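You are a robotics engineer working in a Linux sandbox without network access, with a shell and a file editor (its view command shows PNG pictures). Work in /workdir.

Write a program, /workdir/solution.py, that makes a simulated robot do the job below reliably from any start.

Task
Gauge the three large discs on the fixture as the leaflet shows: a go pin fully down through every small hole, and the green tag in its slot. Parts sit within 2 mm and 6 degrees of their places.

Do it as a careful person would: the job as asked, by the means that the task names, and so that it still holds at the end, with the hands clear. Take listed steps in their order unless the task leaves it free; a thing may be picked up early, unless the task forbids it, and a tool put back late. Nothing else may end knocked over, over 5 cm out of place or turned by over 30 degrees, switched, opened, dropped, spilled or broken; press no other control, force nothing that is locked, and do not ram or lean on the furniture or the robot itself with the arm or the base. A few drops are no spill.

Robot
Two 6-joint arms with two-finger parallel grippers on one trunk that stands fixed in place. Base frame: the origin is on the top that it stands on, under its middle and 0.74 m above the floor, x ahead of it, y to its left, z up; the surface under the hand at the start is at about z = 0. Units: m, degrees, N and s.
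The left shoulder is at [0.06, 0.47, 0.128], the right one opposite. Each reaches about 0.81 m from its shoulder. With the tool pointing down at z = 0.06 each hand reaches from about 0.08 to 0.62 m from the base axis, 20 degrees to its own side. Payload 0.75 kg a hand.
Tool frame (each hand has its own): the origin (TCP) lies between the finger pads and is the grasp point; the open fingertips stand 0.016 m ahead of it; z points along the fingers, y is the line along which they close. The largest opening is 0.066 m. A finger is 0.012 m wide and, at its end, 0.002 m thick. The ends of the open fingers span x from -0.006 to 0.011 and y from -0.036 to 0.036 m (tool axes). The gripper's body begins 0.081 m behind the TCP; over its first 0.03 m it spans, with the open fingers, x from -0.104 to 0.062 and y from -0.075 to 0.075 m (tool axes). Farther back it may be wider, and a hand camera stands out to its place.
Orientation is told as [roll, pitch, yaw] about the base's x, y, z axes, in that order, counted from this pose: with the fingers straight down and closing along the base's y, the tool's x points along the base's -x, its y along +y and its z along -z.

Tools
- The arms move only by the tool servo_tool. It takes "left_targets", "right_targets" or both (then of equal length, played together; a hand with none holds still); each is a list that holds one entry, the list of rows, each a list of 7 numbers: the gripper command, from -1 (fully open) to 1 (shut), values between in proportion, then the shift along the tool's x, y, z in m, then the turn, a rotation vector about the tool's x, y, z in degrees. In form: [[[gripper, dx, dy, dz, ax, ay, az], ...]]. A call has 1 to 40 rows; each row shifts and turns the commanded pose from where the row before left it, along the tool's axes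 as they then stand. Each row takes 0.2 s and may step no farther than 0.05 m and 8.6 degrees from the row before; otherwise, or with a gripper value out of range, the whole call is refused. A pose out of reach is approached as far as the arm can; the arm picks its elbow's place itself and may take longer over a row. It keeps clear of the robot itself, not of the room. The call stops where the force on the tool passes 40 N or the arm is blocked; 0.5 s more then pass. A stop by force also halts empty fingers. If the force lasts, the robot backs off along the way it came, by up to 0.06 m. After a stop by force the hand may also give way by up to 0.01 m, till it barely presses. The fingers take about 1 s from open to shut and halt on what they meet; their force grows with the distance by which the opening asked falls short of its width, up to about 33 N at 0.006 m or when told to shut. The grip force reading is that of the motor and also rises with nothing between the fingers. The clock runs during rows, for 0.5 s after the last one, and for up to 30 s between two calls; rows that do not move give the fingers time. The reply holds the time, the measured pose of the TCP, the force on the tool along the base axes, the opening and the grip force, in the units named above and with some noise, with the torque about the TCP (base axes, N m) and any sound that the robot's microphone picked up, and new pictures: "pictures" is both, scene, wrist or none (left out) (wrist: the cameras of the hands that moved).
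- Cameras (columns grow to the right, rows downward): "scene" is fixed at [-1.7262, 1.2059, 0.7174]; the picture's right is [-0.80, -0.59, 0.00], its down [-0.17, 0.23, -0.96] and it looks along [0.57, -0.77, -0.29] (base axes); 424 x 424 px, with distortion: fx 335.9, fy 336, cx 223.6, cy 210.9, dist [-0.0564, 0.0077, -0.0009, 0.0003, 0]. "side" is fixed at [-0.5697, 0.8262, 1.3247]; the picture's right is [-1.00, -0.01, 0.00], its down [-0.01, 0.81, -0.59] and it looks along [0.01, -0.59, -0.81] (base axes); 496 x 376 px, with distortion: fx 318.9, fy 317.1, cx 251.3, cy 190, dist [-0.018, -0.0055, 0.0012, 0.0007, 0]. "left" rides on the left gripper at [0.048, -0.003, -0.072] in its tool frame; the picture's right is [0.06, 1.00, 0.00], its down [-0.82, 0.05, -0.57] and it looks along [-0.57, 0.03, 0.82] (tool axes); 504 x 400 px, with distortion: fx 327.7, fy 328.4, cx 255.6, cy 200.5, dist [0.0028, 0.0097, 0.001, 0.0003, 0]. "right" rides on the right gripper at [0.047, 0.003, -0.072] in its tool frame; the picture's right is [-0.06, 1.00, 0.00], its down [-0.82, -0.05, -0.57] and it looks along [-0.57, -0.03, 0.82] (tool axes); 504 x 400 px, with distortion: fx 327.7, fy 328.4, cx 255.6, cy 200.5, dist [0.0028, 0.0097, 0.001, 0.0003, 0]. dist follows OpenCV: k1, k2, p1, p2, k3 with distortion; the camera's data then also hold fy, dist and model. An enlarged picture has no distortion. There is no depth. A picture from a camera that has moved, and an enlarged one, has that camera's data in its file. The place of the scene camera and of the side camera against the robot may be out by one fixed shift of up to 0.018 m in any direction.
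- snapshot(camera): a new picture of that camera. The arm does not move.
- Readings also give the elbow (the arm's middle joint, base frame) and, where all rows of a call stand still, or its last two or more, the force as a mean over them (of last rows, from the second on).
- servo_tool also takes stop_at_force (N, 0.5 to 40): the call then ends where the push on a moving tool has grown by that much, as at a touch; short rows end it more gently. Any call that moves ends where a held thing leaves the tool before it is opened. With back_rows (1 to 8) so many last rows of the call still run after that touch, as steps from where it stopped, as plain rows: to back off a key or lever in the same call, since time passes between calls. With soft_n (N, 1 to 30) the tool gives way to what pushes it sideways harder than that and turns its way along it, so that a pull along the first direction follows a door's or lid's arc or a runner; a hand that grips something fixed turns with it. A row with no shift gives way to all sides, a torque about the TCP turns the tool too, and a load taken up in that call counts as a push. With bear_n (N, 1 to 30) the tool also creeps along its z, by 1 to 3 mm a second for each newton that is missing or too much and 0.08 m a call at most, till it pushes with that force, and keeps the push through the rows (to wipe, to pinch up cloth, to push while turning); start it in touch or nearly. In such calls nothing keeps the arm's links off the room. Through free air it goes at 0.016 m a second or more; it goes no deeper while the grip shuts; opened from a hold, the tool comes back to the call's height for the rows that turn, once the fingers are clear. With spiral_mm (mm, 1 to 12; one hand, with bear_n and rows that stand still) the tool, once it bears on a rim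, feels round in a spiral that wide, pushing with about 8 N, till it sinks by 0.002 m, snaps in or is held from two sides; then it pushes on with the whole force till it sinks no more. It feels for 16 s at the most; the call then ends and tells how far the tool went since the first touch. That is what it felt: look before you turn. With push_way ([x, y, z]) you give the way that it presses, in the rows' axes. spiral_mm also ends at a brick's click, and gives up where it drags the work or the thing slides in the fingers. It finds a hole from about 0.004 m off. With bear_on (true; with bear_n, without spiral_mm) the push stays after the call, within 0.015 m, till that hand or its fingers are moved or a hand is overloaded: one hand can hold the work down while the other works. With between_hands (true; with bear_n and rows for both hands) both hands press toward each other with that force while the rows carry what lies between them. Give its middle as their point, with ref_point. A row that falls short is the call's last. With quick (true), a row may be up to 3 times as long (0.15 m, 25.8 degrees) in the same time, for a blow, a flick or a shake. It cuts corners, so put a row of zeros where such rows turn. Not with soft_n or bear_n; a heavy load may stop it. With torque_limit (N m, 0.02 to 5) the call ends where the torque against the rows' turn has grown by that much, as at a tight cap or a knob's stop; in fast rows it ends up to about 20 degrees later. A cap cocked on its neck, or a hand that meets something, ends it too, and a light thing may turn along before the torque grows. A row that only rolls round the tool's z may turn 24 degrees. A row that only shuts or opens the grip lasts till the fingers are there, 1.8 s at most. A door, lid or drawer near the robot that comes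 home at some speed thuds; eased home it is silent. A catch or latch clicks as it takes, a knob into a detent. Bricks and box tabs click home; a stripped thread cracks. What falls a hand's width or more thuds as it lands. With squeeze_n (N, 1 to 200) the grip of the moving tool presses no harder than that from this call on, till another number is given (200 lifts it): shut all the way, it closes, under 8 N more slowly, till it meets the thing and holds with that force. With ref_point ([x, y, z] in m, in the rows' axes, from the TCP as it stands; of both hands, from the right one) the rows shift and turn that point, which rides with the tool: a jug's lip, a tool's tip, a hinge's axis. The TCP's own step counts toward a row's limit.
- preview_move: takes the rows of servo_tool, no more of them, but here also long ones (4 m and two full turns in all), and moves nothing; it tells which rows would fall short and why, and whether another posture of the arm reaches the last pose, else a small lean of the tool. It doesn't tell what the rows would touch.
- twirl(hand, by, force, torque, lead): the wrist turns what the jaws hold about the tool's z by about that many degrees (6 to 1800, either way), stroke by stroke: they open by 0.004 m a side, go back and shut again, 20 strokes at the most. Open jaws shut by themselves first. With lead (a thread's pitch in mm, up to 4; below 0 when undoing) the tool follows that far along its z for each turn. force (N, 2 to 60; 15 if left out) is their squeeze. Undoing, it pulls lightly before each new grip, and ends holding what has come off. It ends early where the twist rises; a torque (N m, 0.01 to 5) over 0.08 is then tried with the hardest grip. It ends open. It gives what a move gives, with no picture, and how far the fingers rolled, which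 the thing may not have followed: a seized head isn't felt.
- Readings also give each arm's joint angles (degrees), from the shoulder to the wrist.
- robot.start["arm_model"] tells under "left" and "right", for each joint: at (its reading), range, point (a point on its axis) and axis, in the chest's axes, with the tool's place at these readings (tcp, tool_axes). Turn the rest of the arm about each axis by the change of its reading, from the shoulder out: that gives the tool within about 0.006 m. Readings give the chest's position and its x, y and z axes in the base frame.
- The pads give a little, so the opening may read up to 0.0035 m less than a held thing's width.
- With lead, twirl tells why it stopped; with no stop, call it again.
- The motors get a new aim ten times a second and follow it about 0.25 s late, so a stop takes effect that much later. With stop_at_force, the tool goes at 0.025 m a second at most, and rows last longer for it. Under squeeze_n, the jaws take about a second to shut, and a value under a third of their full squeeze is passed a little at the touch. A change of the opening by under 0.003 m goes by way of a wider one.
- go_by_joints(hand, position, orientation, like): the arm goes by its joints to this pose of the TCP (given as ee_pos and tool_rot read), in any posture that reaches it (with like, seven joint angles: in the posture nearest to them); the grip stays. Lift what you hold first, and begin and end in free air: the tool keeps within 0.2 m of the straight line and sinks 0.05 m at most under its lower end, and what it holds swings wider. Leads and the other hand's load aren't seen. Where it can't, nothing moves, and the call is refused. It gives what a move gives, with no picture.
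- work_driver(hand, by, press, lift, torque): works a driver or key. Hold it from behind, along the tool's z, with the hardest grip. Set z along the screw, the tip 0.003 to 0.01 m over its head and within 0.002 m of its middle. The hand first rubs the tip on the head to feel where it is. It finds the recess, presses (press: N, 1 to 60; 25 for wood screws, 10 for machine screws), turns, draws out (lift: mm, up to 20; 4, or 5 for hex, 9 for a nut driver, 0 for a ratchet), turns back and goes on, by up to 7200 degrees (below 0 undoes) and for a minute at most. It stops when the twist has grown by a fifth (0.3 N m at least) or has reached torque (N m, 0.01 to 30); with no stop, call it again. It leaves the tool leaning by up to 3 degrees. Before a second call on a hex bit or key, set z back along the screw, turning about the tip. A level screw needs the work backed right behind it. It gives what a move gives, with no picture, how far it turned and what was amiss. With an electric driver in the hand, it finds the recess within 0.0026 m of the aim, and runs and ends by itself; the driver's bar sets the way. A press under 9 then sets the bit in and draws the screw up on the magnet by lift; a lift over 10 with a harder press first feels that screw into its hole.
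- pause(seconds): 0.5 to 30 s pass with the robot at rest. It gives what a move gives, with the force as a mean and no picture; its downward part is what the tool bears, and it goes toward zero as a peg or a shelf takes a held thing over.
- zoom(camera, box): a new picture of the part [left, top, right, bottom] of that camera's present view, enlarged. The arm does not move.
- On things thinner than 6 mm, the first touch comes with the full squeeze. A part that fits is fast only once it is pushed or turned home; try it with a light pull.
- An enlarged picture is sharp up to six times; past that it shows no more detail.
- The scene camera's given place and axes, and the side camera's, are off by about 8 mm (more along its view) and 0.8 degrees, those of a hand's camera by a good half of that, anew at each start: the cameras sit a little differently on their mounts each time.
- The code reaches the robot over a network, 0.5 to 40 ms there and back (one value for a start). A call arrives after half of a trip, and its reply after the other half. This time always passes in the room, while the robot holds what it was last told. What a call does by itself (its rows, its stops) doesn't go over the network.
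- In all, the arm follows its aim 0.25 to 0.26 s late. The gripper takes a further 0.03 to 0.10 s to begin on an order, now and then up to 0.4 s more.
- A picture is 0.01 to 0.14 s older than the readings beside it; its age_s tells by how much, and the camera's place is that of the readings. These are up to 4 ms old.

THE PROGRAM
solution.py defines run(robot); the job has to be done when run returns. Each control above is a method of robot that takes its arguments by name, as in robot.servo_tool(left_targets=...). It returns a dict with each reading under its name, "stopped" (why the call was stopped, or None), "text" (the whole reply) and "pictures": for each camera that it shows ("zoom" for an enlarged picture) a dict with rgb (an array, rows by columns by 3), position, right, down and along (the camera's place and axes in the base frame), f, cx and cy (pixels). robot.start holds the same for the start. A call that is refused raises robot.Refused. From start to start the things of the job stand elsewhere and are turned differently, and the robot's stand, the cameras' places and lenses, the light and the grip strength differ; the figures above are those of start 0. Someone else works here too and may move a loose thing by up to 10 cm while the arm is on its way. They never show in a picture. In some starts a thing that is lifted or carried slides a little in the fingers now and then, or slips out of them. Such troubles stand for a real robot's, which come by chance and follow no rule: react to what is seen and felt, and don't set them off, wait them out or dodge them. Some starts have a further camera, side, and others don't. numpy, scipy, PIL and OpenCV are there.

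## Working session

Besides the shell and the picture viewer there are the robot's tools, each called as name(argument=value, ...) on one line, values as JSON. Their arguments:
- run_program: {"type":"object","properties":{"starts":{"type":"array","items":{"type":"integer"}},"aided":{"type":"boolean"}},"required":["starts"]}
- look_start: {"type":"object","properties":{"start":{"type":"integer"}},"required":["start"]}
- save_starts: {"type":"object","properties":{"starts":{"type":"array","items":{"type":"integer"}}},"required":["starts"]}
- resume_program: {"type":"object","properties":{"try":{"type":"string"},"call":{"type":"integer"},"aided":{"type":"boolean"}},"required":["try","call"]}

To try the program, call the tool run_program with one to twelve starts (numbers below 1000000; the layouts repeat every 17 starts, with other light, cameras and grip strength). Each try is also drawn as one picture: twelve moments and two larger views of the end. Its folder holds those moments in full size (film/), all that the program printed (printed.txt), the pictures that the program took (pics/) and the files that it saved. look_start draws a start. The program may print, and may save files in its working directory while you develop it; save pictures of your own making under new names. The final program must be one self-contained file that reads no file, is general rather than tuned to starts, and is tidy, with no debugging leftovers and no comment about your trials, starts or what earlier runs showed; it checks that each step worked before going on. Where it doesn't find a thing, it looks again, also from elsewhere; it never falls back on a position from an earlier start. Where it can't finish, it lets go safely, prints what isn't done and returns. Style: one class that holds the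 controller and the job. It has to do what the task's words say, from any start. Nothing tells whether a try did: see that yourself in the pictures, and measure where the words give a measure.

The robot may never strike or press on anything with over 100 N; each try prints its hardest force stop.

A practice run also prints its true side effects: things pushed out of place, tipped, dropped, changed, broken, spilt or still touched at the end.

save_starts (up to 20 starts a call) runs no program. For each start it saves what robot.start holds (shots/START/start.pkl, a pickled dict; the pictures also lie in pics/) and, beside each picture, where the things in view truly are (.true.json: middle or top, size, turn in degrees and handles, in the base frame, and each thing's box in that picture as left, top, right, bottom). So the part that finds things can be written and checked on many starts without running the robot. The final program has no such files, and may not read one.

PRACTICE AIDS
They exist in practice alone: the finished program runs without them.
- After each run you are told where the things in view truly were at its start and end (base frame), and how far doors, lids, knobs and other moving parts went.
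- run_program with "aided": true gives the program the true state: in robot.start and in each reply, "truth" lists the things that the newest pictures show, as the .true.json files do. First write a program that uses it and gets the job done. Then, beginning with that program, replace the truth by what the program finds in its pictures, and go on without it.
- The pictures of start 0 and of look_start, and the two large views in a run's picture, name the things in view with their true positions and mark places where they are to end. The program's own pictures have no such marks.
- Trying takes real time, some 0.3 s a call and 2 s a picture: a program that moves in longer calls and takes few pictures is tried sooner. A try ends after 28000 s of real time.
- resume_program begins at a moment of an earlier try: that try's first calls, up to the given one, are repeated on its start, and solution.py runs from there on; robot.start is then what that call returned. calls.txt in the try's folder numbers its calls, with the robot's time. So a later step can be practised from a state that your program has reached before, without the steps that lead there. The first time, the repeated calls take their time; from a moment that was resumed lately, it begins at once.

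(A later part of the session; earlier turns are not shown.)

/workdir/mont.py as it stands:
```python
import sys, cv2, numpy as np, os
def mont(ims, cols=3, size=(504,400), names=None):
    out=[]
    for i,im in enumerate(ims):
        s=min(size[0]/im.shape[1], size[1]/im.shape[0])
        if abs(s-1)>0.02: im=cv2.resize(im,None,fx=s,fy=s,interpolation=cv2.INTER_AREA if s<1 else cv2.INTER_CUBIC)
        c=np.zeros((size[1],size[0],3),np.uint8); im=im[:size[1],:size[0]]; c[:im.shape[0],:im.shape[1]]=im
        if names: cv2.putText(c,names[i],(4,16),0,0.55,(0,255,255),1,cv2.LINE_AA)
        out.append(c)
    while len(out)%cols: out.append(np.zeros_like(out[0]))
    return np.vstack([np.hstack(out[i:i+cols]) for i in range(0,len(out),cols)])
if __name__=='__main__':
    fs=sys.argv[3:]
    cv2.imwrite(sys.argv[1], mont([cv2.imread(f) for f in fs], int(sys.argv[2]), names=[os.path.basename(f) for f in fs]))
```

```bash
cd /workdir && sed -n 420,804p src/b_job.py
```

```text
            part.pose, part.turn_known = inv(station) @ fit.pose, True
        return fit.share > 0.55

    def fit_held(self, views):
        """Measure how the held part sits in the fingers: as it was gripped, or pivoted, or slid along its axis."""
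        arm, part, fits = self.arm, self.arm.held, []
        pinch = pose(PINCH, (0, bearing(arm.gripped[[2, 0], 2]), 0))
        play = part.style.play
        for turn, slide in SLIPS:
            pivot = inv(arm.gripped) @ pinch @ pose((0, 0, slide))
            at = expected = inv(arm.mount) @ pinch @ pose(turn=(0, turn, 0)) @ inv(pivot)
            doubt = [0.5 + abs(turn) / 40, play / 3, 3 if slide else 0.5, play, 4 if part.stalls or slide else 1.5, play]
            for used, reaches in ((views[:1], (8, 4)), (views, (4, 2))):
                fit = fit_shape(used, self.part_shape(part, at), at, doubt, pivot, reaches, expected)
                at = fit.pose
            fits.append((-merit(fit) + abs(turn) / 3 + 8 * bool(slide) + 8 * bool(turn), fit))
            if len(fits) == 1 and fit.surprise < 3 and fit.misses <= 0.1 * fit.count:
                break
        fit = cheapest(fits)[1]
        if fit.misses > 0.5 * fit.count:
            return False
        part.pose = arm.mount @ fit.pose
        if fit is not fits[0][1]:
            arm.gripped = part.pose
        return True

    # ------------------------------------------------------------ finding a lost part

    def blank_others(self, part, views):
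        """Get the bearings in these views, and mask the known parts that could be taken for this one."""
        for station in self.stations:
            self.track(station, views)
        for view in views:
            for other in self.parts:
                if other is not part and self.is_placed(other) and (other.kind != "disc" or part.kind == "disc"):
                    cover(view, silhouette(view, carry(inv(self.camera()) @ self.pose_of(other), BODIES[other.kind])))
            view.patches = green_patches(view)

    def fit_stray(self, part, views, guesses, reach):
        """The score and the pose of the best fit of a stray part within reach of these guesses."""
        camera, body, middle, rough = self.camera(), BODIES[part.kind], MIDDLES[part.kind][:3, 3], []
        for at in inv(camera) @ guesses:
            shape = self.part_shape(part, at)
            at = slide_onto(views[0], shape, at, int(reach * views[0].focal[0] / norm(at[:3, 3])))
            rough.append((judge(views[0], part.kind, shape, at), at))
        solids, tried, fits = self.obstacles(part), [], []
        for _, at in sorted(rough, key=lambda found: -found[0])[:300]:
            if len(tried) < 30 and all(norm(twist(inv(at) @ other)) > 6 for other in tried):
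                tried.append(at)
                score, at = fit_loose(views, part.kind, self.part_shape(part, at), at)
                sunk = -gaps(carry(camera @ at, np.vstack([middle, 0.6 * body + 0.4 * middle])), solids).min()
                afloat = gaps(carry(camera @ at, body), solids).min()
                fits.append((score - 0.04 * max(sunk - 3, afloat - 8, 0), camera @ at))
        return max(fits, key=lambda fit: fit[0], default=(0.0, None))

    def spot(self, part, views, around, radius):
        """Look round a point for a part, wherever its colour shows and in any way that it may lie."""
        self.blank_others(part, views)
        ticks = np.arange(-radius, radius + 1, 8 if part.kind == "pin" else 16)
        ground, guesses = np.array([(around[0] + x, around[1] + y, 0) for x in ticks for y in ticks]), []
        for station in self.stations:
            *halves, top = PLATES[station.name]
            ground[np.all(np.abs(carry(inv(self.place_of(station)), ground)[:, :2]) < halves, 1), 2] = top
        for rest in RESTS[part.kind] @ inv(MIDDLES[part.kind]):
            seeds = ground - (0, 0, min(carry(rest, BODIES[part.kind])[:, 2].min(), rest[2, 3]))
            seen = colours(views[0], project(views[0], carry(inv(self.camera()), seeds)))
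            likely = seen.free & ~seen.bench if part.kind == "disc" else seen.green
            guesses += [pose(seed) @ rest for seed in seeds[likely]]
        return self.fit_stray(part, views, np.reshape(guesses, (-1, 4, 4)), 10)

    def search(self, part):
        """Look for a lost part on the way that it went since the last picture, then farther and farther off."""
        start, end = self.arm.looked_from[:2], part.pose[:2, 3]
        elsewhere = [np.array([x, y]) for x in (70, 190, 310) for y in range(-390, 391, 130)]
        for xy in [0.7 * start + 0.3 * end, end] + sorted(elsewhere, key=lambda xy: norm(2 * xy - start - end)):
            if norm(xy - self.arm.shoulder[:2]) > 620:
                self.change_to(min(self.free_arms(), key=lambda arm: norm(xy - arm.shoulder[:2])))
            self.arm.opening, part.turn_known = OPEN, False
            score, at = self.spot(part, self.survey(np.r_[xy, 15.0], 290), xy, 192)
            if score > 0.42:
                middle = (at @ MIDDLES[part.kind])[:3, 3]
                self.travel(self.viewpoint(middle, 220))
                score, at = self.spot(part, self.views(middle, 55), middle, 16)
                if score > 0.55:
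                    return self.adopt(part, at)
        raise RuntimeError(f"{part.name} was lost and not found again")

    def adopt(self, part, at):
        """Note where a lost part lies and which arm is to take it. One among the racked pins waits till last."""
        part.home = min(self.stations, key=lambda station: gaps(
            carry(inv(self.place_of(station)) @ at, BODIES[part.kind]), station_shape(station.name)[1]).min())
        part.pose, part.astray, part.turn_known = inv(self.place_of(part.home)) @ at, True, True
        if part.kind == "tag":
            part.style = STYLES["fallen tag" if abs(at[2, 0]) > 0.5 else "tag"]
        looking, options = self.arm, []
        for self.arm in self.free_arms():
            options.append((self.plan_grip(part)[0], self.arm))
        self.arm, part.arm = looking, cheapest(options)[1]
        racked = [pin for pin in self.every("pin") if pin.home is self.rack and not pin.astray]
        if part.kind == "pin" and part.home is self.rack and racked:
            last = racked[-1]
            part.pose, part.arm, last.pose, last.arm = last.pose, last.arm, part.pose, part.arm
            part.astray, last.astray = False, True

    # ------------------------------------------------------------ handling the parts

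    def best_turn(self, part, in_hand, solids):
        """The cost and the pose of a part's seat, turned as suits the arm when the part is held so."""
        options, fixture, opening = [], self.place_of(self.fixture), part.style.release
        lean = bearing(-in_hand[[2, 0], 2])
        blind = max(-25 - lean, lean - 55, 0)
        for turn in range(0, 360, part.style.period):
            seat = part.seat @ pose(turn=(0, 0, turn))
            tool = fixture @ seat @ inv(in_hand)
            liked = (bearing(tool[:3, 3] - self.arm.shoulder) - SIDE[self.arm.name] * 90) / 2
            askew = wrap(bearing(tool[:, 1]) - 90 - liked)
            if abs(askew) <= 100 and blind < 8:
                options.append((self.strain(tool, opening) + self.strain(raised(tool, 60)) + (askew / 80) ** 2 + blind
                                + crowding(carry(tool, hand_points(opening)), solids) + self.intrusion(tool), seat))
        return cheapest(options)

    def grip_choices(self, part):
        """Leans, and poses of the tool in the part's frame. A stray part may also be taken by the very fingertips."""
        style, source = part.style, self.pose_of(part)
        for lean, heading in product(range(-180, 180, 5) if part.astray else range(-20, 50, 5), style.headings):
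            grip = hand_pose((*(-style.back * towards(heading)), style.height), heading, lean)
            tool = source @ grip
            if tilt(tool) > 122:
                yield lean, grip
                too_deep = carry(tool, PINCH)[2] - carry(tool, FINGERTIPS)[:, 2].min() - style.under
                if part.astray and too_deep > 0:
                    yield lean, grip @ pose((0, 0, too_deep / tool[2, 2]))

    def plan_grip(self, part):
        """The cost and the grip that best suits both pick and seat, or else serves to lay the part down anew."""
        style, source, solids, options, seating = part.style, self.pose_of(part), self.obstacles(part), [], {}
        for lean, grip in self.grip_choices(part):
            tool = source @ grip
            askew = wrap(bearing(tool[:, 1]) - 90 - bearing(tool[:3, 3] - self.arm.shoulder))
            if abs(askew) > 100 and not part.astray:
                continue
            alike = lean if part.kind == "pin" else len(options)
            if alike not in seating:
                cost = self.best_turn(part, inv(grip), solids)[0]
                seating[alike] = cost + ((lean - style.lean) / 30) ** 2 if cost < AWKWARD else AWKWARD + abs(lean) / 30
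            cost = (2 * self.strain(tool, style.opening) + crowding(carry(tool, hand_points(style.opening)), solids)
                    + seating[alike] + (askew / 130) ** 2)
            if part.astray:
                shallow = norm(carry(grip, PINCH) - (0, 0, style.height)) - style.back
                cost += self.intrusion(tool) + shallow / 10 + 4 * crowding(carry(tool, GRIPPER_BODY), solids)
                cost += sum(2 * np.exp(-norm(self.joints_for(tool) - q) / 40) for q in self.failed_grips)
            options.append((cost, grip))
        return cheapest(options)

    def grips(self, style):
        return max(style.width - 3.6, 0.3 * style.width) < self.width() < style.width + 2

    def holds(self):
        """Tell by the opening whether the part is still in the fingers; if not, note it as lost."""
        part = self.arm.held
        if part and not self.grips(part.style):
            self.lose(part)
        return self.arm.held is not None

    def lose(self, part):
        part.pose, part.home, part.arm, self.arm.held = self.pose_of(part), None, self.arm, None

    def verify(self, part):
        """Measure a part on its station, from here or else from farther off; if it isn't there, note it as lost."""
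        for distance in (0, 190, 260):
            target = self.pose_of(part)[:3, 3]
            if distance:
                self.travel(self.viewpoint(target, distance))
            views = self.views(target if distance or part.kind == "disc" else None)
            if self.track(part.home, views) and self.measure(part, views):
                return
        self.lose(part)

    def follow(self, part):
        """Measure anew where a stray part lies. Tells whether it still lies much as before."""
        before = self.pose_of(part)
        views = self.views((before @ MIDDLES[part.kind])[:3, 3], 55)
        self.blank_others(part, views)
        score, at = self.fit_stray(part, views, [before], 12)
        if score < 0.42 or tilt(inv(before) @ at) > 30:
            return False
        part.pose = inv(self.place_of(part.home)) @ at
        return True

    def sight(self, part):
        """Look at a part that is to be picked. Tells whether all is as expected."""
        if part.astray:
            return self.follow(part)
        views = self.views()
        if not self.track(part.home, views):
            self.find(part.home)
            return False
        if part.kind == "disc" and not part.turn_known:
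            if not self.measure(part, views):
                self.verify(part)
            return False
        return True

    def pick(self, part):
        """Make one try at gripping a part and lifting it."""
        arm, style, grip = self.arm, part.style, self.plan_grip(part)[1]
        if grip is None:
            raise RuntimeError(f"{part.name} lies where it can't be gripped")

        def goal(height=0.0):
            return raised(self.pose_of(part) @ grip, height)

        self.failed_grips.append(self.joints_for(goal()))
        arm.opening = OPEN
        if not (self.travel(self.stand_off(goal(30), self.pose_of(part)[:3, 3], 35)) and self.sight(part)):
            return
        arm.opening = style.opening
        if not (self.move(goal(65), goal(style.clear)) and self.settle(goal(style.clear), (2.5, 4, 1.5))
                and self.sight(part) and self.settle(goal(style.clear), (2.5, 4, 1.5))):
            return
        # Round a stray part the fingertips go on, more slowly, till they feel the ground.
        depth, stride, short = (-2.0, 4.5, 7) if part.astray else (0.0, 8.0, 3)
        if self.ease(carry(goal(depth), PINCH), stride=stride) < short:
            self.set_fingers(0)
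            if self.grips(style):
                if part.astray:
                    self.follow(part)
                else:
                    self.track(part.home, self.views())
                # The pads centre the part and square it up; only its place between them is free.
                off = twist(pose(-PINCH) @ inv(self.tool()) @ goal() @ pose(PINCH))
                part.pose = arm.gripped = pose(PINCH + off[:3] * (1, 0, 1), (0, off[4], 0)) @ inv(grip @ pose(PINCH))
                part.home, part.astray, part.stalls, arm.held, self.failed_grips = arm, False, [], part, []
                self.rise(13)
                return
            self.set_fingers(style.opening)
        self.rise(style.clear)
        if not part.astray:
            self.verify(part)

    def lay_down(self, part):
        """Let go of the held part on a bare spot of the bench, turned so that a better grip is to be had."""
        solids, hand, options = self.obstacles(part), hand_points(part.style.release), []
        corners = carry(part.pose, np.vstack([BODIES[part.kind], (0, 0, 0)]))
        shoulder = self.arms[part.kind != "disc"].shoulder
        room = 10 * cv2.distanceTransform(np.pad(self.bare, 1), cv2.DIST_L2, 5)[1:-1, 1:-1]
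        unfit = (np.exp((55 - room) / 10) + ((norm(BENCH_GRID - shoulder, axis=2) - 340) / 120) ** 2
                 + np.exp((norm(BENCH_GRID - self.arm.shoulder, axis=2) - 600) / 25)
                 + np.exp((150 - BENCH_GRID[..., 0]) / 30))
        for cost, spot in sorted(zip(unfit.ravel(), BENCH_GRID.reshape(-1, 3).tolist()))[:60:10]:
            axis = (0, 0, 1) if part.kind == "disc" else (*towards(bearing(spot - shoulder)), 0)
            for heading in range(0, 360, 15):
                for lean in range(-60, 70, 5):
                    tool = hand_pose(spot, heading, lean)
                    tool = raised(tool, -min(carry(tool, corners)[:, 2].min(), carry(tool, hand)[:, 2].min(),
                                             carry(tool, GRIPPER_BODY)[:, 2].min() - 8))
                    fall = carry(tool, corners)[:, 2].min()
                    options.append((cost + 2 * self.strain(tool) + self.intrusion(tool) + fall / 10 - 2 * (
                        tool @ part.pose)[:3, 2] @ axis + crowding(carry(tool, hand), solids[1:]), tool))
        tool = cheapest(options)[1]
        if self.travel(raised(tool, 20)) and self.settle(raised(tool, 20), (6, 5, 2)):
            self.ease(carry(tool, PINCH), stride=5.0, push=8.0)
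            self.set_fingers(OPEN)
            self.lose(part)
            self.arm.looked_from = part.pose[:3, 3]
            self.rise(30)

    def hover(self, seat):
        """Look at the held part and its seat, and bring the one just over the other."""
        part = self.arm.held
        views = self.views(self.pose_of(part)[:3, 3])
        if not self.fit_held(views):
            return False
        if not self.track(self.fixture, views):
            self.find(self.fixture)
            return False
        before = self.parts[part.number - 1]
        if before.kind == "disc" and len(part.stalls) > 1:
            self.measure(before, views)
        goal = raised(self.place_of(self.fixture) @ seat @ inv(part.pose), part.style.depth + 4.5)
        height = self.tool()[2, 3] - goal[2, 3]
        if height > 10 and not self.move(raised(goal, height), raised(goal, 10), goal):
            return False
        return self.settle(goal, (1.5, 2, 1) if height > 10 else (0.6, 1.5, 0.8), part.pose[:3, 3])

    def insert(self, part, seat):
        """Bring the held part into its seat. Tells whether it went all the way down."""
        arm, style = self.arm, part.style
        aside = pose((*(min(0.12 * len(part.stalls), 0.7) * towards(137 * len(part.stalls))), 0)) @ seat
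        mouth = raised(self.place_of(self.fixture) @ seat, style.depth)
        if (self.travel(self.stand_off(mouth @ inv(part.pose), mouth[:3, 3], 42))
                and self.hover(aside) and self.hover(aside)):
            self.ease(carry(self.place_of(self.fixture), aside[:3, 3]), part.pose[:3, 3], 3.0, style.push)
        height = self.pose_of(part)[2, 3] - mouth[2, 3]
        if height < 2.5 - style.depth:
            return True
        if self.bearing_force() > 7:
            if part.stalls and abs(height - part.stalls[-1]) < 1.2 and 1.5 < abs(height) < 12:
                # Twice stopped at the same wrong height: it sits that much higher or lower in the fingers.
                part.pose = arm.gripped = part.pose @ pose((0, 0, -height))
            part.stalls.append(height)
        self.rise(max(-height, 0) + 6)
        return False

    def put(self, part):
        style, (cost, seat) = part.style, self.best_turn(part, part.pose, self.obstacles(part))
        if cost > 1.5 * AWKWARD:
            return self.lay_down(part)
        if not self.insert(part, seat):
            return
        target = carry(self.place_of(self.fixture), seat[:3, 3])
        self.set_fingers(style.release)
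        part.home, part.pose, self.arm.held = self.fixture, seat, None
        self.rise(style.clear - 6)
        self.arm.opening = OPEN
        aside = self.tool() @ pose((0, 40 if part.kind == "tag" else 0, 0))
        self.move(raised(self.tool(), 10), raised(self.tool(), 25), self.stand_off(aside, target, 25))
        self.verify(part)

    def is_seated(self, part):
        if part.home is not self.fixture:
            return False
        off = inv(part.seat) @ part.pose
        turned = part.kind != "pin" and abs(wrap(bearing(off[:, 0]), part.style.period)) > 2.5
        return norm(off[:3, 3]) < 2 and tilt(off) < 5 and not turned

    # ------------------------------------------------------------ the whole job

    def get_ready(self):
        """Calibrate both hand cameras, find the stations, and settle in which order the rack is emptied."""
        left, right = self.arms
        for arm in self.arms:
            self.change_to(arm)
            self.calibrate()
        for arm, station in ((right, self.fixture), (right, self.rack), (left, self.fixture), (left, self.stand)):
            self.change_to(arm)
            self.find(station)
        rack = self.place_of(self.rack)
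        holes = sorted(RACK_HOLES, key=lambda xy: norm(carry(rack, (*xy, 0)) - right.shoulder))
        for pin, xy in zip(self.every("pin"), holes):
            pin.pose = upright(xy, RACK_FLOOR)

    def advance(self, part):
        """Take the next step with a part: search for it, pick it or put it."""
        self.change_to(part.arm)
        if part.home is None:
            self.search(part)
        elif part.home is not part.arm:
            self.pick(part)
            if part.astray:
                self.lose(part)
        elif self.holds():
            self.put(part)
        self.holds()

    def stand_clear(self):
        """Lay down what is still held, and take both hands away."""
        for arm in self.arms:
            self.change_to(arm)
            for _ in range(3):
                if self.holds():
                    self.lay_down(arm.held)
        self.park()

    def unseated(self):
        return [part for part in self.parts if not self.is_seated(part)]

    def work(self):
        try:
            self.get_ready()
            while self.unseated():
                part = self.unseated()[0]
                if part.tries == MOST_TRIES:
                    raise RuntimeError(f"{part.name} could not be seated")
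                part.tries += 1
                self.advance(part)
            print("Done: three discs, nine pins and the tag are seated.")
        except (RuntimeError, self.robot.Refused) as trouble:
            print(f"Stopped: {trouble}. Not done: {', '.join(part.name for part in self.unseated())}.")
        finally:
            self.stand_clear()


def run(robot):
    GaugeJob(robot).work()
```

```bash
cd /workdir && cat src/c_dev.py src/e0.py src/e8.py src/e9.py mk.sh nt.sh sm.py show.py off.py mkresume.py ed.py; ls runs | tail -30
```

```text
# ======== development wrapper (not part of the final program)
import copy, os, pickle, sys, traceback
np.set_printoptions(suppress=True, linewidth=220, precision=2)
DEV = SimpleNamespace(log=[], notes=[], n=0, job=None, looks=[], fits=[], pic=0, all=[], drop=False, rng=None, cuts=None)


def note(*a):
    DEV.notes.append(f"[{DEV.n} p{DEV.pic}] " + " ".join(str(np.round(x, 2)) if isinstance(x, (float, np.ndarray)) else str(x) for x in a))


class Recorder:
    def __init__(s, robot):
        s.robot, s.start, s.Refused = robot, robot.start, robot.Refused
        DEV.log.append({k: v for k, v in robot.start.items() if k != "pictures"})

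    def let_slip(s, k):
        DEV.drop = False; arm = DEV.job.arm; key = arm.name + "_targets"; rows = [list(r) for r in k[key][0]]
        DEV.rng = DEV.rng or np.random.default_rng(int(s.start["pictures"]["left"]["rgb"].sum()))
        cut = int(DEV.rng.integers(1, len(rows) - 1)) if DEV.rng.random() < 0.6 else int(DEV.rng.integers(1, 4))
        if DEV.cuts: cut = min(int(DEV.rng.integers(*DEV.cuts)), len(rows) - 2)
        rows = rows[:cut + 4]; aim = DEV.log[-1]["aims"][arm.name]
        for i, row in enumerate(rows):
            aim = aim @ pose(1000 * np.array(row[1:4]), row[4:])
            if i >= cut: row[0] = 1 - 2 * (arm.held.style.width + 8) / OPEN
        r = s.robot.servo_tool(**{key: [rows]}); step = twist(inv(aim) @ read_pose(r, arm.name))
        s.robot.servo_tool(**{key: [[[1.0, *(step[:3] / 1000).tolist(), *step[3:].tolist()]]]})
        DEV.n += 1; DEV.log.append(dict(DEV.log[-1], pictures={}))
        return dict(r, **{"stopped": f"DEV SLIP in row {cut}", arm.name + "_gripper_width": 0.0})

    def __getattr__(s, name):
        def call(**k):
            if name == "servo_tool" and DEV.drop and DEV.job.arm.held and len(list(k.values())[0][0]) > 7:
                r = s.let_slip(k)
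            else:
                r = getattr(s.robot, name)(**k)
            DEV.n += 1
            d = dict(r); d["call"] = (name, k); d["pictures"] = {}
            for c, p in (r.get("pictures") or {}).items():
                DEV.pic += 1
                p["id"] = DEV.pic
                d["pictures"][c] = {a: b for a, b in p.items() if a != "rgb"}
            f = sys._getframe(1); st = []
            while f and f.f_code.co_name != "run":
                st.append(f.f_code.co_name); f = f.f_back
            d["stack"] = st[::-1]
            if DEV.job: d["aims"] = {a.name: a.aim for a in DEV.job.arms}
            DEV.log.append(d)
            if r.get("stopped"): note("STOPPED", st[::-1], r["stopped"])
            for line in r.get("text", "").splitlines():
                if "sound" in line or "heard" in line or "out of reach" in line: note("TEXT", st[::-1][1:], line[:250])
            return r
        return call


_make_view, _fit_shape = make_view, fit_shape


def make_view(p):
    v = _make_view(p); v.id = p.get("id"); return v


def fit_shape(views, shape, *a, **k):
    r = _fit_shape(views, shape, *a, **k); r.views, r.shape = views, shape; DEV.last = r; DEV.all.append(r); del DEV.all[:-400]; return r


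def keep(tag, fit):
    e = np.vstack(fit.shape[0]); e = e[unhidden(e[:, :3], inv(fit.pose)[:3, 3], fit.shape[1])]
    for v in fit.views:
        DEV.fits.append((v.id, tag, visible_edges(v, e, fit.pose)[1].astype(np.float32)))


def spy(name):
    def deco(after):
        old = getattr(GaugeJob, name, None)
        if old:
            def spied(self, *a, **k):
                return after(self, lambda: old(self, *a, **k), *a, **k)
            setattr(GaugeJob, name, spied)
    return deco


@spy("views")
def _(self, go, *a, **k):
    v = go()
    DEV.looks.append(dict(ids=[x.id for x in v], arm=self.arm.name, call=DEV.n, free=[cv2.imencode(".png", x.free)[1] for x in v],
                          job=copy.deepcopy({k: x for k, x in self.__dict__.items() if k not in ("robot", "reading")}),
                          reading={k: x for k, x in self.reading.items() if k != "pictures"}))
    return v


@spy("learn")
def _(self, go, station, fit, pivot):
    a = twist(inv(fit.pose @ pivot) @ inv(self.camera()) @ self.place_of(station) @ pivot)
    r = go(); keep(station.name, fit)
    note("  see", self.arm.name, station.name, fit.count, float(fit.share), "innov", a.round(1), "at", self.arm.state[station.states].round(1))
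    return r


@spy("track")
def _(self, go, station, *a, **k):
    r = go()
    if not r and sys._getframe(2).f_code.co_name != "blank_others": note("  TRACK FAILED", station.name, DEV.last.count, float(DEV.last.share)); keep("failed", DEV.last)
    return r


@spy("fit_held")
def _(self, go, *a, **k):
    arm = self.arm; part = arm.held; a = arm.gripped; DEV.all = []; r = go(); slid = arm.gripped is not a; P = pose(PINCH)
    f = next((f for f in DEV.all if np.allclose(arm.mount @ f.pose, part.pose)), DEV.all[1]); keep("held", f)
    note("  held", part.kind, "SLID" if slid else "", "" if r else "FAILED", len(DEV.all) // 2, "null", DEV.all[1].count, DEV.all[1].misses, float(DEV.all[1].surprise), "best", f.count, f.misses, float(f.surprise),
         "moved", twist(inv(P) @ part.pose @ inv(a) @ P).round(1), "foot", part.pose[:3, 3].round(1), "w", self.width())
    return r


@spy("measure")
def _(self, go, part, *a, **k):
    DEV.all = []; r = go(); f = max(DEV.all, key=lambda f: f.share); keep("part", f)
    note("  measure", part.name, r, f.count, np.array([x.share for x in DEV.all][:4]), float(f.share), twist(inv(part.seat) @ part.pose if part.home is self.fixture else part.pose).round(1)); return r


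@spy("ease")
def _(self, go, goal, point=PINCH, *a, **k):
    n = len(DEV.log); first = self.reading; r = go(); keep_ = self.reading; out = []; key = self.arm.name + "_force"
    for d in [first] + DEV.log[n:]:
        if key in d:
            self.reading = d; out.append("(%.1f %.1f %.1f F%.0f)" % (*(carry(self.tool(), point) - goal), d[key][2]))
    self.reading = keep_; note("  ease", " ".join(out)); return r


@spy("advance")
def _(self, go, part, *a, **k):
    note("=====", part.name, "from", part.home and part.home.name, "t", self.reading["time"]); return go()


@spy("fit_mount")
def _(self, go):
    DEV.all = []; r = go(); f = max(DEV.all, key=lambda f: f.share); keep("held", f); note("MOUNT", self.arm.name, r, float(f.share)); return r


@spy("find")
def _(self, go, station, *a, **k):
    note("FIND", station.name); return go()


@spy("settle")
def _(self, go, goal, within, point=PINCH, *a, **k):
    n = DEV.n; e0 = carry(self.tool(), point) - carry(goal, point); r = go(); t = self.tool()
    note("  settle", r, DEV.n - n, "from", e0.round(1), "to", (carry(t, point) - carry(goal, point)).round(1), twist(t @ inv(goal))[3:].round(1), "trim", self.arm.trim)
    return r


@spy("set_fingers")
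def _(self, go, opening, *a, **k):
    r = go(); note("  fingers", opening, self.width(), self.reading[self.arm.name + "_gripper_force"]); return r


@spy("plan_grip")
def _(self, go, part, *a, **k):
    c, g = r = go()
    if g is not None:
        t = self.pose_of(part) @ g
        note("PLAN", self.arm.name, part.kind, "cost", float(c), "lean", float(np.degrees(np.arctan2(-g[2, 0], -g[2, 2]))), "heading", float(bearing(t[:, 1]) - 90), "q", inverse(self.arm, t).round(), "strain", float(self.strain(t)),
             "gap", float(gaps(carry(t, hand_points(part.style.opening)), self.obstacles(part)).min()))
    return r


@spy("fit_stray")
def _(self, go, part, views, guesses, *a, **k):
    score, at = r = go()
    if at is None: note("  stray none"); return r
    seen = inv(self.camera()) @ at; keep("part", SimpleNamespace(shape=PART_SHAPES[part.kind](inv(seen)[:3, 3]), pose=seen, views=views))
    M = MIDDLES[part.kind]
    note("  stray", len(guesses), float(score), (at @ M)[:3, 3].round(1), "tilt", round(tilt(at)), "way", round(bearing(at[:, 2])), *(["moved", twist(inv(guesses[0] @ M) @ at @ M).round(1)] if len(guesses) == 1 else []))
    return r


@spy("search")
def _(self, go, part, *a, **k):
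    note("SEARCH", part.name); return go()


@spy("lay_down")
def _(self, go, part, *a, **k):
    note("LAY", part.name, "lean", float(bearing(-part.pose[[2, 0], 2]))); r = go(); note("LAY done", part.home is None, part.pose[:3, 3].round(), "tilt", round(tilt(part.pose)), "way", round(bearing(part.pose[:, 2]))); return r


def run(robot):
    DEV.job = job = GaugeJob(Recorder(robot))
    try:
        experiment(job)
    except Exception:
        note(traceback.format_exc()); print(traceback.format_exc()[-600:])
    finally:
        open("notes.txt", "w").write("\n".join(DEV.notes) + "\n")
        pickle.dump(dict(log=DEV.log, looks=DEV.looks, fits=DEV.fits), open("log.pkl", "wb"))
        print("calls", DEV.n, "pictures", DEV.pic, "time", job.reading["time"])


def experiment(self):
    self.work()
    print("tries", [p.tries for p in self.parts])


def experiment(self):
    DEV.cuts = (3, 7); dropped = set(); put = self.put
    GaugeJob.unseated = lambda self: [p for p in self.every("disc") if not self.is_seated(p)]
    old = GaugeJob.put
    def put(self, part):
        if part.name not in dropped:
            dropped.add(part.name); DEV.drop = True
        return old(self, part)
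    GaugeJob.put = put
    self.work()
    print("tries", [p.tries for p in self.every("disc")])


def experiment(self):
    GaugeJob.get_ready = lambda self: None
    for p in self.parts: p.style = STYLES[p.kind]
    part = self.unseated()[0]; part.tries = 0
    GaugeJob.unseated = lambda self: [p for p in [part] if not self.is_seated(p)]
    self.work()
    print("tries", part.tries)
#!/bin/sh
cat src/a_head.py src/b_job.py src/c_dev.py src/$1.py > solution.py && python3 -m py_compile solution.py
#!/bin/sh
# nt.sh RUN from to [grep -v pattern]
awk -v a=$2 -v b=$3 '{n=substr($1,2)+0; if (n>=a && n<=b) print}' runs/$1/notes.txt | sed -E "s/ +/ /g; s/\[ /[/g; s/ trim .*//; s/ sd \[[^]]*\]//; s/'(experiment|spied|_|<lambda>|advance|glide|drive)',? ?//g" | grep -vE "${4:-zzzz}" | cut -c1-${W:-200}
"""sm.py RUNGLOB: oddities and figures of runs"""
import sys,glob,re,numpy as np
for d in sorted(glob.glob('runs/'+sys.argv[1]+'*')):
    N=[re.sub(r' +',' ',l).replace('[ ','[') for l in open(d+'/notes.txt').read().splitlines()]; print('##',d); cur=''
    sh={k:[] for k in ('fixture','rack','stand','held','measure')}; land=0
    for l in N:
        if '=====' in l: cur=' '.join(l.split()[3:5])
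        m=re.search(r'see \w+ (\w+) (\d+) ([\d.]+)',l)
        if m: sh[m.group(1)].append(float(m.group(3)))
        m=re.search(r'held .* best (\d+) (\d+)',l)
        if m: sh['held'].append(round(int(m.group(1))/max(int(m.group(1))+int(m.group(2)),1),2))
        m=re.search(r'measure .*\] ([\d.]+) \[',l)
        if m: sh['measure'].append(float(m.group(1)))
        m=re.search(r'settle \w+ (\d+)',l)
        if m: land+=int(m.group(1))
        m=re.search(r'ease .* ([\d.]+) F(\d+)\)$',l); stall=m and float(m.group(1))>2.5
        if (cur and 'FIND' in l) or stall or re.search('FAIL|TEXT|STOP|False|SLID|LOST|Trace|SEARCH|LAY',l):
            print('  ',cur,re.sub(r"'(experiment|spied|_|<lambda>|advance|glide|drive|work|run)',? ?| trim.*",'',l)[:190])
    print('   shares',{k:(min(v),float(np.median(v).round(2))) for k,v in sh.items() if v},'landings',land)
"""show.py RUN cols scale id id ... : pictures of a run with the fitted edges (negative id: bare)"""
import sys, glob, pickle, cv2, numpy as np
from types import SimpleNamespace
from mont import mont
def folder(run): return sorted(glob.glob(f'runs/{run}') or glob.glob(f'runs/{run}*'))[0]
def files(d): return [None]+sorted((f for f in glob.glob(d+'/pics/*.png') if '/000_' not in f),key=lambda f:int(f.split('/')[-1].split('_')[0]))
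if __name__=='__main__':
    d=folder(sys.argv[1]); F=files(d); D=pickle.load(open(d+'/log.pkl','rb')); k=float(sys.argv[3]); ims=[]; names=[]
    for a in sys.argv[4:]:
        for i in (range(int(a.split(':')[0]),int(a.split(':')[1])+1) if ':' in a else [int(a)]):
            im=cv2.resize(cv2.imread(F[abs(i)]),None,fx=k,fy=k,interpolation=cv2.INTER_CUBIC)
            for j,tag,U in D['fits']:
                if j==i:
                    for u in U: cv2.circle(im,(int(round(((u[0]+.5)*k-.5)*16)),int(round(((u[1]+.5)*k-.5)*16))),12,{'held':(255,0,255),'part':(0,255,255),'failed':(255,255,0)}.get(tag,(0,0,255)),-1,cv2.LINE_AA,4)
            ims.append(im); names.append(str(abs(i)))
    cv2.imwrite('my/a.png',mont(ims,int(sys.argv[2]),(int(504*k),int(400*k)),names))
"""replay looks of a run offline"""
import glob,pickle,sys,time,copy,numpy as np,cv2
exec(open('src/a_head.py').read()); exec(open('src/b_job.py').read())
from show import files
np.set_printoptions(suppress=True,linewidth=200,precision=2)
def looks(run,want=lambda J,l:True):
    d='runs/'+run if not run.startswith('runs') else run; D=pickle.load(open(d+'/log.pkl','rb')); F=files(d)
    P={p['id']:p for r in D['log'] for p in r.get('pictures',{}).values()}
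    for l in D['looks']:
        J=GaugeJob.__new__(GaugeJob); J.__dict__.update(l['job']); J.reading=l['reading']
        for p in J.parts: p.style=STYLES['fallen tag' if p.style.width==50 else p.kind]
        J.__dict__.setdefault('bare',np.ones(BENCH_GRID.shape[:2],np.uint8))
        if not want(J,l): continue
        V=[]
        for i,f in zip(l['ids'],l['free']):
            v=make_view(dict(P[i],rgb=cv2.imread(F[i])[...,::-1])); v.free=cv2.imdecode(f,0); v.slopes=[s*v.free[...,None] for s in v.slopes]; v.id=i; V.append(v)
        yield J,V,l
def draw(v,shape,at,k=2,im=None,col=(255,0,255)):
    if im is None: im=cv2.resize(v.rgb[...,::-1].clip(0,255).astype(np.uint8),None,fx=k,fy=k,interpolation=cv2.INTER_CUBIC)
    e=np.vstack(shape[0]); e=e[unhidden(e[:,:3],inv(at)[:3,3],shape[1])]
    for u in visible_edges(v,e,at)[1]: cv2.circle(im,(int(round(((u[0]+.5)*k-.5)*16)),int(round(((u[1]+.5)*k-.5)*16))),14,col,-1,cv2.LINE_AA,4)
    return im
"""mkresume.py RUN CALL EXPERIMENT: solution.py that goes on from that call with the job's state of then"""
import sys, pickle, base64, subprocess
run,n,e=sys.argv[1],int(sys.argv[2]),sys.argv[3]
D=pickle.load(open(f'runs/{run}/log.pkl','rb'))
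look=[l for l in D['looks'] if l['call']<=n][-1]; J=look['job']; print('state of call',look['call'])
for a in J['arms']: a.aim=D['log'][n]['aims'][a.name]
subprocess.run(['./mk.sh',e],check=True)
open('solution.py','a').write(f"\n\nimport base64\n_e = experiment\ndef experiment(self):\n    self.__dict__.update(pickle.loads(base64.b64decode({base64.b64encode(pickle.dumps(J))!r})))\n    _e(self)\n")
class Ed:
    def __init__(s,f): s.f='/workdir/'+f; s.s=open(s.f).read()
    def rep(s,a,b,n=1):
        assert s.s.count(a)>=1,a
        s.s=s.s.replace(a,b,n); return s
    def between(s,a,b,new):
        i=s.s.index(a); j=s.s.index(b,i) if b else len(s.s)
        s.s=s.s[:i]+new+s.s[j:]; return s
    def save(s): open(s.f,'w').write(s.s)
020_start106
020_start107
020_start108
020_start109
021_start200
021_start201
021_start202
021_start203
021_start204
021_start205
021_start206
021_start207
021_start208
021_start209
021_start21
021_start55
022_start201
023_start201
024_start110
024_start111
024_start112
024_start113
024_start114
024_start115
024_start116
024_start117
024_start118
024_start119
024_start123
024_start125
```

```bash
cd /workdir && for s in 115 119; do echo "#### $s"; W=170 ./nt.sh 024_start$s 0 400 "see |settle True|ease|MOUNT|FIND" | head -70; done
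```

```text
#### 115
[14 p6] ===== disc 1 from stand t 27.7
[14 p6] PLAN left disc cost 0.16 lean 5.0 heading -63.66 q [45. -11. 143. 2. 44. -20.] strain 0.02 gap 11.4
[16 p7] measure disc 1 True 155 [0.62 0.62 0.69 0.62] 0.99 [40.2 39.8 23.3 0.4 0.1 37.9]
[16 p7] ===== disc 1 from stand t 31.8
[16 p7] PLAN left disc cost 0.14 lean 5.0 heading -35.42 q [47. -11. 142. -1. 44. 12.] strain 0.02 gap 11.06
[24 p9] fingers 0 42.8 32.6
[27 p10] ===== disc 1 from left t 43.9
[29 p10] STOPPED ['work', 'put', 'put', 'insert', 'travel', 'move', ] DEV SLIP in row 6
[30 p10] ===== disc 1 from None t 48.7
[30 p10] SEARCH disc 1
[32 p11] stray 3526 0.74 [270. 225.2 8.7] tilt 26 way 7
[35 p13] stray 211 0.75 [269.5 223.6 9.1] tilt 153 way -172
[35 p13] PLAN left disc cost 13.31 lean -135.0 heading 4.9 q [60. 3. 133. -27. 38. 85.] strain 0.01 gap -1.76
[35 p13] PLAN right disc cost 37.06 lean -110.0 heading 32.08 q [81. 66. 31. -37. 49. 70.] strain 3.1 gap -5.75
[35 p13] ===== disc 1 from stand t 61.7
[35 p13] PLAN left disc cost 13.31 lean -135.0 heading 4.9 q [60. 3. 133. -27. 38. 85.] strain 0.01 gap -1.76
[38 p15] stray 1 0.0 [269.5 223.6 9.1] tilt 153 way -172 moved [-0. -0. -0. -0. 0. 0.]
[38 p15] ===== disc 1 from None t 77.9
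[38 p15] SEARCH disc 1
[40 p16] stray 4178 0.74 [269.4 222.9 8.1] tilt 26 way 6
[43 p18] stray 211 0.74 [269.5 222.4 8.6] tilt 153 way -172
[43 p18] PLAN left disc cost 14.24 lean -150.0 heading 5.12 q [51. 7. 126. -2. 44. 57.] strain 0.0 gap -1.36
[43 p18] PLAN right disc cost 40.61 lean -110.0 heading 31.95 q [81. 67. 30. -36. 49. 69.] strain 3.53 gap -6.29
[43 p18] ===== disc 1 from stand t 93.9
[43 p18] PLAN left disc cost 14.24 lean -150.0 heading 5.12 q [51. 7. 126. -2. 44. 57.] strain 0.0 gap -1.36
[46 p20] stray 1 0.59 [268.2 222.2 13. ] tilt 152 way -171 moved [-2.6 -2. -3.4 -0.1 -0.6 -0.5]
[51 p22] stray 1 0.37 [269.3 222.6 14.3] tilt 151 way -168 moved [0.5 0.1 -1.7 -0.3 -1.5 2.5]
[51 p22] ===== disc 1 from None t 113.7
[51 p22] SEARCH disc 1
[53 p23] stray 4361 0.74 [269. 221.7 8.5] tilt 25 way 7
[56 p25] stray 211 0.73 [268.9 221.4 9.1] tilt 153 way -172
[56 p25] PLAN left disc cost 14.26 lean 140.0 heading -174.82 q [58. 4. 131. -18. 39. -104.] strain 0.01 gap -1.86
[56 p25] PLAN right disc cost 37.13 lean -110.0 heading 32.07 q [81. 67. 31. -36. 49. 70.] strain 3.31 gap -5.69
[56 p25] ===== disc 1 from stand t 130.0
[56 p25] PLAN left disc cost 14.26 lean 140.0 heading -174.82 q [58. 4. 131. -18. 39. -104.] strain 0.01 gap -1.86
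[59 p27] stray 1 0.76 [269.6 223.1 11.6] tilt 154 way -173 moved [0.7 -1.4 -2.7 -0.2 1.1 -0.5]
[62 p29] stray 1 0.76 [270.3 223.6 10.1] tilt 154 way -172 moved [1.3 0.5 1.1 -0.1 -0.1 0.3]
[69 p29] ===== disc 1 from None t 158.4
[69 p29] SEARCH disc 1
[71 p30] stray 4484 0.74 [270. 221.3 8.4] tilt 25 way 6
[74 p32] stray 210 0.74 [269.7 221.1 9. ] tilt 153 way -172
[74 p32] PLAN left disc cost 15.17 lean -125.0 heading 4.96 q [66. 4. 135. -45. 39. 107.] strain 0.02 gap -2.37
[74 p32] PLAN right disc cost 37.35 lean -110.0 heading 31.94 q [81. 66. 31. -36. 49. 70.] strain 3.15 gap -5.89
[74 p32] ===== disc 1 from stand t 178.4
[74 p32] PLAN left disc cost 15.17 lean -125.0 heading 4.96 q [66. 4. 135. -45. 39. 107.] strain 0.02 gap -2.37
[77 p34] stray 1 0.0 [269.7 221.1 9. ] tilt 153 way -172 moved [-0. -0. 0. 0. -0. -0.]
[77 p34] ===== disc 1 from None t 194.4
[77 p34] SEARCH disc 1
[79 p35] stray 3655 0.73 [270.6 220.6 8.8] tilt 26 way 7
[82 p37] stray 210 0.73 [270.2 220.8 8.9] tilt 153 way -171
[82 p37] PLAN left disc cost 15.69 lean 150.0 heading -174.75 q [51. 6. 127. -2. 44. -122.] strain 0.01 gap -1.87
[82 p37] PLAN right disc cost 39.55 lean -110.0 heading 32.27 q [81. 67. 30. -36. 49. 69.] strain 3.64 gap -5.73
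[82 p37] ===== disc 1 from stand t 210.8
[82 p37] PLAN left disc cost 15.69 lean 150.0 heading -174.75 q [51. 6. 127. -2. 44. -122.] strain 0.01 gap -1.87
[85 p39] stray 1 0.77 [270.7 222.6 10.8] tilt 154 way -171 moved [0.8 -1.5 -2.1 -0.5 0.8 -0.6]
[88 p41] stray 1 0.75 [270.6 223. 9.4] tilt 153 way -172 moved [0.8 0. 1.3 0.6 -0.4 -0.1]
[94 p41] ===== disc 1 from None t 241.0
[94 p41] SEARCH disc 1
[96 p42] stray 4396 0.72 [270.9 220.3 7.4] tilt 25 way 8
[99 p44] stray 210 0.76 [270.3 221. 9.6] tilt 153 way -171
[99 p44] PLAN left disc cost 15.77 lean 130.0 heading -174.8 q [64. 4. 134. -36. 37. -82.] strain 0.02 gap -2.1
[99 p44] PLAN right disc cost 33.54 lean -110.0 heading 32.34 q [81. 66. 31. -36. 49. 69.] strain 3.12 gap -5.22
[99 p44] ===== disc 1 from stand t 262.9
[99 p44] PLAN left disc cost 15.77 lean 130.0 heading -174.8 q [64. 4. 134. -36. 37. -82.] strain 0.02 gap -2.1
[102 p46] stray 1 0.74 [271.3 221.7 12.4] tilt 154 way -173 moved [0.1 -0.6 -3.1 0.1 1.2 -0. ]
[105 p48] stray 1 0.76 [271.2 221.5 12.2] tilt 154 way -172 moved [-0.2 0.2 0.2 -0.5 -0.5 0.2]
[111 p48] ===== disc 1 from None t 292.6
[111 p48] SEARCH disc 1
[113 p49] stray 4387 0.75 [271. 220.4 8.1] tilt 25 way 6
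[116 p51] stray 210 0.73 [270.6 220.2 8.8] tilt 153 way -172
#### 119
[14 p6] ===== disc 1 from stand t 29.3
[14 p6] PLAN left disc cost 0.21 lean 5.0 heading -79.85 q [48. -11. 142. 4. 45. -34.] strain 0.02 gap 11.4
[16 p7] measure disc 1 True 150 [0.65 0.65 0.72 0.64] 0.96 [40.2 39.8 23.2 0.3 0.3 37.9]
[16 p7] ===== disc 1 from stand t 33.9
[16 p7] PLAN left disc cost 0.14 lean 5.0 heading -52.6 q [50. -11. 142. 0. 44. -3.] strain 0.02 gap 10.95
[24 p9] fingers 0 42.8 33.2
[27 p10] ===== disc 1 from left t 45.9
[29 p10] STOPPED ['work', 'put', 'put', 'insert', 'travel', 'move', ] DEV SLIP in row 5
[30 p10] ===== disc 1 from None t 50.5
[30 p10] SEARCH disc 1
[32 p11] stray 2562 0.73 [234.9 241.3 12.2] tilt 3 way -71
[35 p13] stray 263 0.75 [234.5 241.2 10.5] tilt 179 way 29
[35 p13] PLAN left disc cost 14.42 lean -180.0 heading -120.34 q [54. 2. 131. -2. 46. -65.] strain 0.01 gap -1.89
[35 p13] PLAN right disc cost 17.18 lean -130.0 heading 61.28 q [80. 60. 47. -33. 28. 42.] strain 0.52 gap -3.62
[35 p13] ===== disc 1 from stand t 61.4
[35 p13] PLAN left disc cost 14.42 lean -180.0 heading -120.34 q [54. 2. 131. -2. 46. -65.] strain 0.01 gap -1.89
[38 p15] stray 1 0.71 [233.6 240.8 11.2] tilt 179 way -127 moved [-0.5 0.9 -0.7 -2.5 -0.3 0.4]
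[43 p17] stray 1 0.7 [233.8 240.7 11.1] tilt 179 way -104 moved [0.3 -0.1 0.1 0.2 0.5 0. ]
[50 p17] ===== disc 1 from None t 89.5
[50 p17] SEARCH disc 1
[52 p18] stray 2373 0.76 [233.2 241. 12.7] tilt 5 way -72
[55 p20] stray 315 0.76 [234.6 241.1 10.9] tilt 174 way 18
[55 p20] PLAN left disc cost 14.59 lean 175.0 heading 59.87 q [53. -0. 135. -2. 42. 114.] strain 0.02 gap -0.72
[55 p20] PLAN right disc cost 19.98 lean -135.0 heading 61.23 q [81. 61. 43. -33. 33. 39.] strain 0.74 gap -4.55
[55 p20] ===== disc 1 from stand t 103.4
[55 p20] PLAN left disc cost 14.59 lean 175.0 heading 59.87 q [53. -0. 135. -2. 42. 114.] strain 0.02 gap -0.72
[58 p22] stray 1 0.66 [237.8 241.3 11.5] tilt 177 way 10 moved [2.4 -2.3 -0.2 -3.1 -1.4 0.8]
[61 p24] stray 1 0.66 [235.9 241.6 12.8] tilt 177 way 1 moved [-1.6 1.1 -1.4 -0.4 0.3 0.3]
[67 p24] ===== disc 1 from None t 125.8
[67 p24] SEARCH disc 1
[69 p25] stray 2277 0.75 [234.1 241.5 12.5] tilt 4 way -52
[72 p27] stray 297 0.75 [234.8 241.4 10.9] tilt 174 way 16
[72 p27] PLAN left disc cost 15.56 lean -170.0 heading -120.53 q [50. -1. 136. 6. 40. -75.] strain 0.02 gap -1.2
[72 p27] PLAN right disc cost 20.02 lean -130.0 heading 70.91 q [79. 57. 53. -29. 19. 29.] strain 0.54 gap -3.85
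[72 p27] ===== disc 1 from stand t 139.4
[72 p27] PLAN left disc cost 15.56 lean -170.0 heading -120.53 q [50. -1. 136. 6. 40. -75.] strain 0.02 gap -1.2
[75 p29] stray 1 0.74 [234.8 240.9 11.6] tilt 179 way -120 moved [0.4 0.3 -0.7 -5.8 -3.1 0.7]
[78 p31] stray 1 0.73 [234.5 240.9 12.3] tilt 179 way -149 moved [-0.2 0.2 -0.7 0.2 -0.4 0.4]
[84 p31] ===== disc 1 from None t 161.4
[84 p31] SEARCH disc 1
[86 p32] stray 2422 0.75 [233.5 241.8 12.4] tilt 5 way -43
[89 p34] stray 315 0.76 [235.1 241.7 10.9] tilt 175 way 0
[89 p34] PLAN left disc cost 15.13 lean 175.0 heading -9.91 q [53. 3. 131. -1. 46. 44.] strain 0.01 gap -1.18
[89 p34] PLAN right disc cost 19.22 lean -125.0 heading 61.19 q [82. 58. 53. -58. 23. 63.] strain 0.44 gap -4.13
[89 p34] ===== disc 1 from stand t 174.7
[89 p34] PLAN left disc cost 15.13 lean 175.0 heading -9.91 q [53. 3. 131. -1. 46. 44.] strain 0.01 gap -1.18
[92 p36] stray 1 0.63 [235.1 241.8 10.9] tilt 178 way -14 moved [-0. -0.1 -0. -2.3 -1.9 -0. ]
[95 p38] stray 1 0.64 [235.5 242.3 9. ] tilt 178 way 10 moved [-0. -0.6 1.9 0.6 -0.8 -0.2]
[101 p38] ===== disc 1 from None t 201.2
[101 p38] SEARCH disc 1
[103 p39] stray 2338 0.75 [234. 241.3 12.1] tilt 16 way 125
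[106 p41] stray 297 0.75 [235.1 242.1 10.9] tilt 175 way 25
[106 p41] PLAN left disc cost 16.41 lean 175.0 heading 69.4 q [53. -0. 135. -1. 42. 123.] strain 0.02 gap -0.63
[106 p41] PLAN right disc cost 20.0 lean -135.0 heading 60.98 q [81. 61. 43. -32. 33. 39.] strain 0.74 gap -4.58
[106 p41] ===== disc 1 from stand t 214.2
[106 p41] PLAN left disc cost 16.41 lean 175.0 heading 69.4 q [53. -0. 135. -1. 42. 123.] strain 0.02 gap -0.63
[109 p43] stray 1 0.67 [238.2 241.6 11.7] tilt 177 way 6 moved [2.6 -1.7 -0.6 -2.3 0.1 0.5]
[112 p45] stray 1 0.61 [236.4 242.2 11.6] tilt 177 way 8 moved [-1.7 0.7 0. -0.3 -0.4 0.1]
[118 p45] ===== disc 1 from None t 240.1
[118 p45] SEARCH disc 1
[120 p46] stray 2242 0.76 [234.7 241.8 12.4] tilt 4 way -76
[123 p48] stray 271 0.76 [235. 241.6 11. ] tilt 175 way -62
[123 p48] PLAN left disc cost 16.09 lean -170.0 heading -180.4 q [47. 3. 130. 11. 49. -142.] strain 0.01 gap -1.62
[123 p48] PLAN right disc cost 19.8 lean -125.0 heading 61.36 q [81. 60. 48. -40. 29. 46.] strain 0.51 gap -4.32
[123 p48] ===== disc 1 from stand t 255.2
[123 p48] PLAN left disc cost 16.09 lean -170.0 heading -180.4 q [47. 3. 130. 11. 49. -142.] strain 0.01 gap -1.62
[126 p50] stray 1 0.73 [235.1 241.7 11.3] tilt 179 way -155 moved [0. -0.1 -0.2 0.7 -4.9 -0.6]
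[129 p52] stray 1 0.69 [235.1 241.7 11.7] tilt 179 way -169 moved [-0. -0. -0.4 -0. -0.4 -0. ]
[135 p52] ===== disc 1 from None t 286.6
[135 p52] SEARCH disc 1
```

```bash
cd /workdir && python3 show.py 024_start115 3 1 11 -12 -13 13 -28 -29 && cp my/a.png my/b1.png && python3 show.py 024_start119 3 1 11 -12 -13 13 -16 -17 && cp my/a.png my/b2.png; W=260 ./nt.sh 024_start119 35 70 "see |MOUNT|FIND|PLAN"; W=260 ./nt.sh 024_start115 56 70 "see |MOUNT|FIND|PLAN"
```

```text
[35 p13] stray 263 0.75 [234.5 241.2 10.5] tilt 179 way 29
[35 p13] ===== disc 1 from stand t 61.4
[38 p15] stray 1 0.71 [233.6 240.8 11.2] tilt 179 way -127 moved [-0.5 0.9 -0.7 -2.5 -0.3 0.4]
[41 p15] settle True 2 from [2.6 -1.5 9.3] to [-0.6 0.1 1. ] [-0.1 0.1 -0. ]
[43 p17] stray 1 0.7 [233.8 240.7 11.1] tilt 179 way -104 moved [0.3 -0.1 0.1 0.2 0.5 0. ]
[43 p17] settle True 0 from [-0.6 -0.3 0.7] to [-0.6 -0.3 0.7] [-0.2 0.4 -0.1]
[47 p17] ease (-0.6 -0.3 20.7 F1) (-0.3 -0.5 17.1 F3) (-0.4 -0.1 12.7 F4) (-0.3 -0.6 8.8 F8) (-0.2 -0.8 8.6 F20)
[50 p17] ease (0.0 -0.0 -17.9 F20) (0.4 0.4 -14.7 F-7) (-0.3 0.8 -6.8 F-7) (1.1 -0.2 1.3 F-6)
[50 p17] ===== disc 1 from None t 89.5
[50 p17] SEARCH disc 1
[52 p18] stray 2373 0.76 [233.2 241. 12.7] tilt 5 way -72
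[55 p20] stray 315 0.76 [234.6 241.1 10.9] tilt 174 way 18
[55 p20] ===== disc 1 from stand t 103.4
[58 p22] stray 1 0.66 [237.8 241.3 11.5] tilt 177 way 10 moved [2.4 -2.3 -0.2 -3.1 -1.4 0.8]
[59 p22] settle True 0 from [-2.3 0. 2.6] to [-2.3 0. 2.6] [0. 0.7 -0.5]
[61 p24] stray 1 0.66 [235.9 241.6 12.8] tilt 177 way 1 moved [-1.6 1.1 -1.4 -0.4 0.3 0.3]
[61 p24] settle True 0 from [-0.5 -0.1 2.6] to [-0.5 -0.1 2.6] [0. 0.6 -0.1]
[64 p24] ease (-0.5 -0.1 22.5 F5) (0.0 -0.5 17.8 F4) (0.4 -0.8 12.9 F4) (0.5 -1.0 10.0 F12)
[67 p24] ease (0.0 0.0 -18.2 F12) (0.6 0.1 -15.4 F-7) (0.8 0.2 -6.9 F-7) (0.8 0.6 0.1 F-6)
[67 p24] ===== disc 1 from None t 125.8
[67 p24] SEARCH disc 1
[69 p25] stray 2277 0.75 [234.1 241.5 12.5] tilt 4 way -52
[56 p25] stray 211 0.73 [268.9 221.4 9.1] tilt 153 way -172
[56 p25] ===== disc 1 from stand t 130.0
[59 p27] stray 1 0.76 [269.6 223.1 11.6] tilt 154 way -173 moved [0.7 -1.4 -2.7 -0.2 1.1 -0.5]
[60 p27] settle True 0 from [-1.9 1.1 -1.3] to [-1.9 1.1 -1.3] [0.5 0.3 -0.5]
[62 p29] stray 1 0.76 [270.3 223.6 10.1] tilt 154 way -172 moved [1.3 0.5 1.1 -0.1 -0.1 0.3]
[63 p29] settle True 1 from [-1.8 -0. -1.3] to [-0.1 0.8 1.1] [0.3 0.1 -0.3]
[66 p29] ease (-0.1 0.9 21.3 F2) (-0.6 1.6 16.2 F4) (-0.2 0.8 12.6 F4) (0.1 0.2 10.2 F15)
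[69 p29] ease (0.0 0.0 -17.8 F15) (1.0 -0.6 -14.6 F-7) (0.6 0.3 -6.5 F-7) (0.4 0.8 0.9 F-6)
[69 p29] ===== disc 1 from None t 158.4
[69 p29] SEARCH disc 1
```

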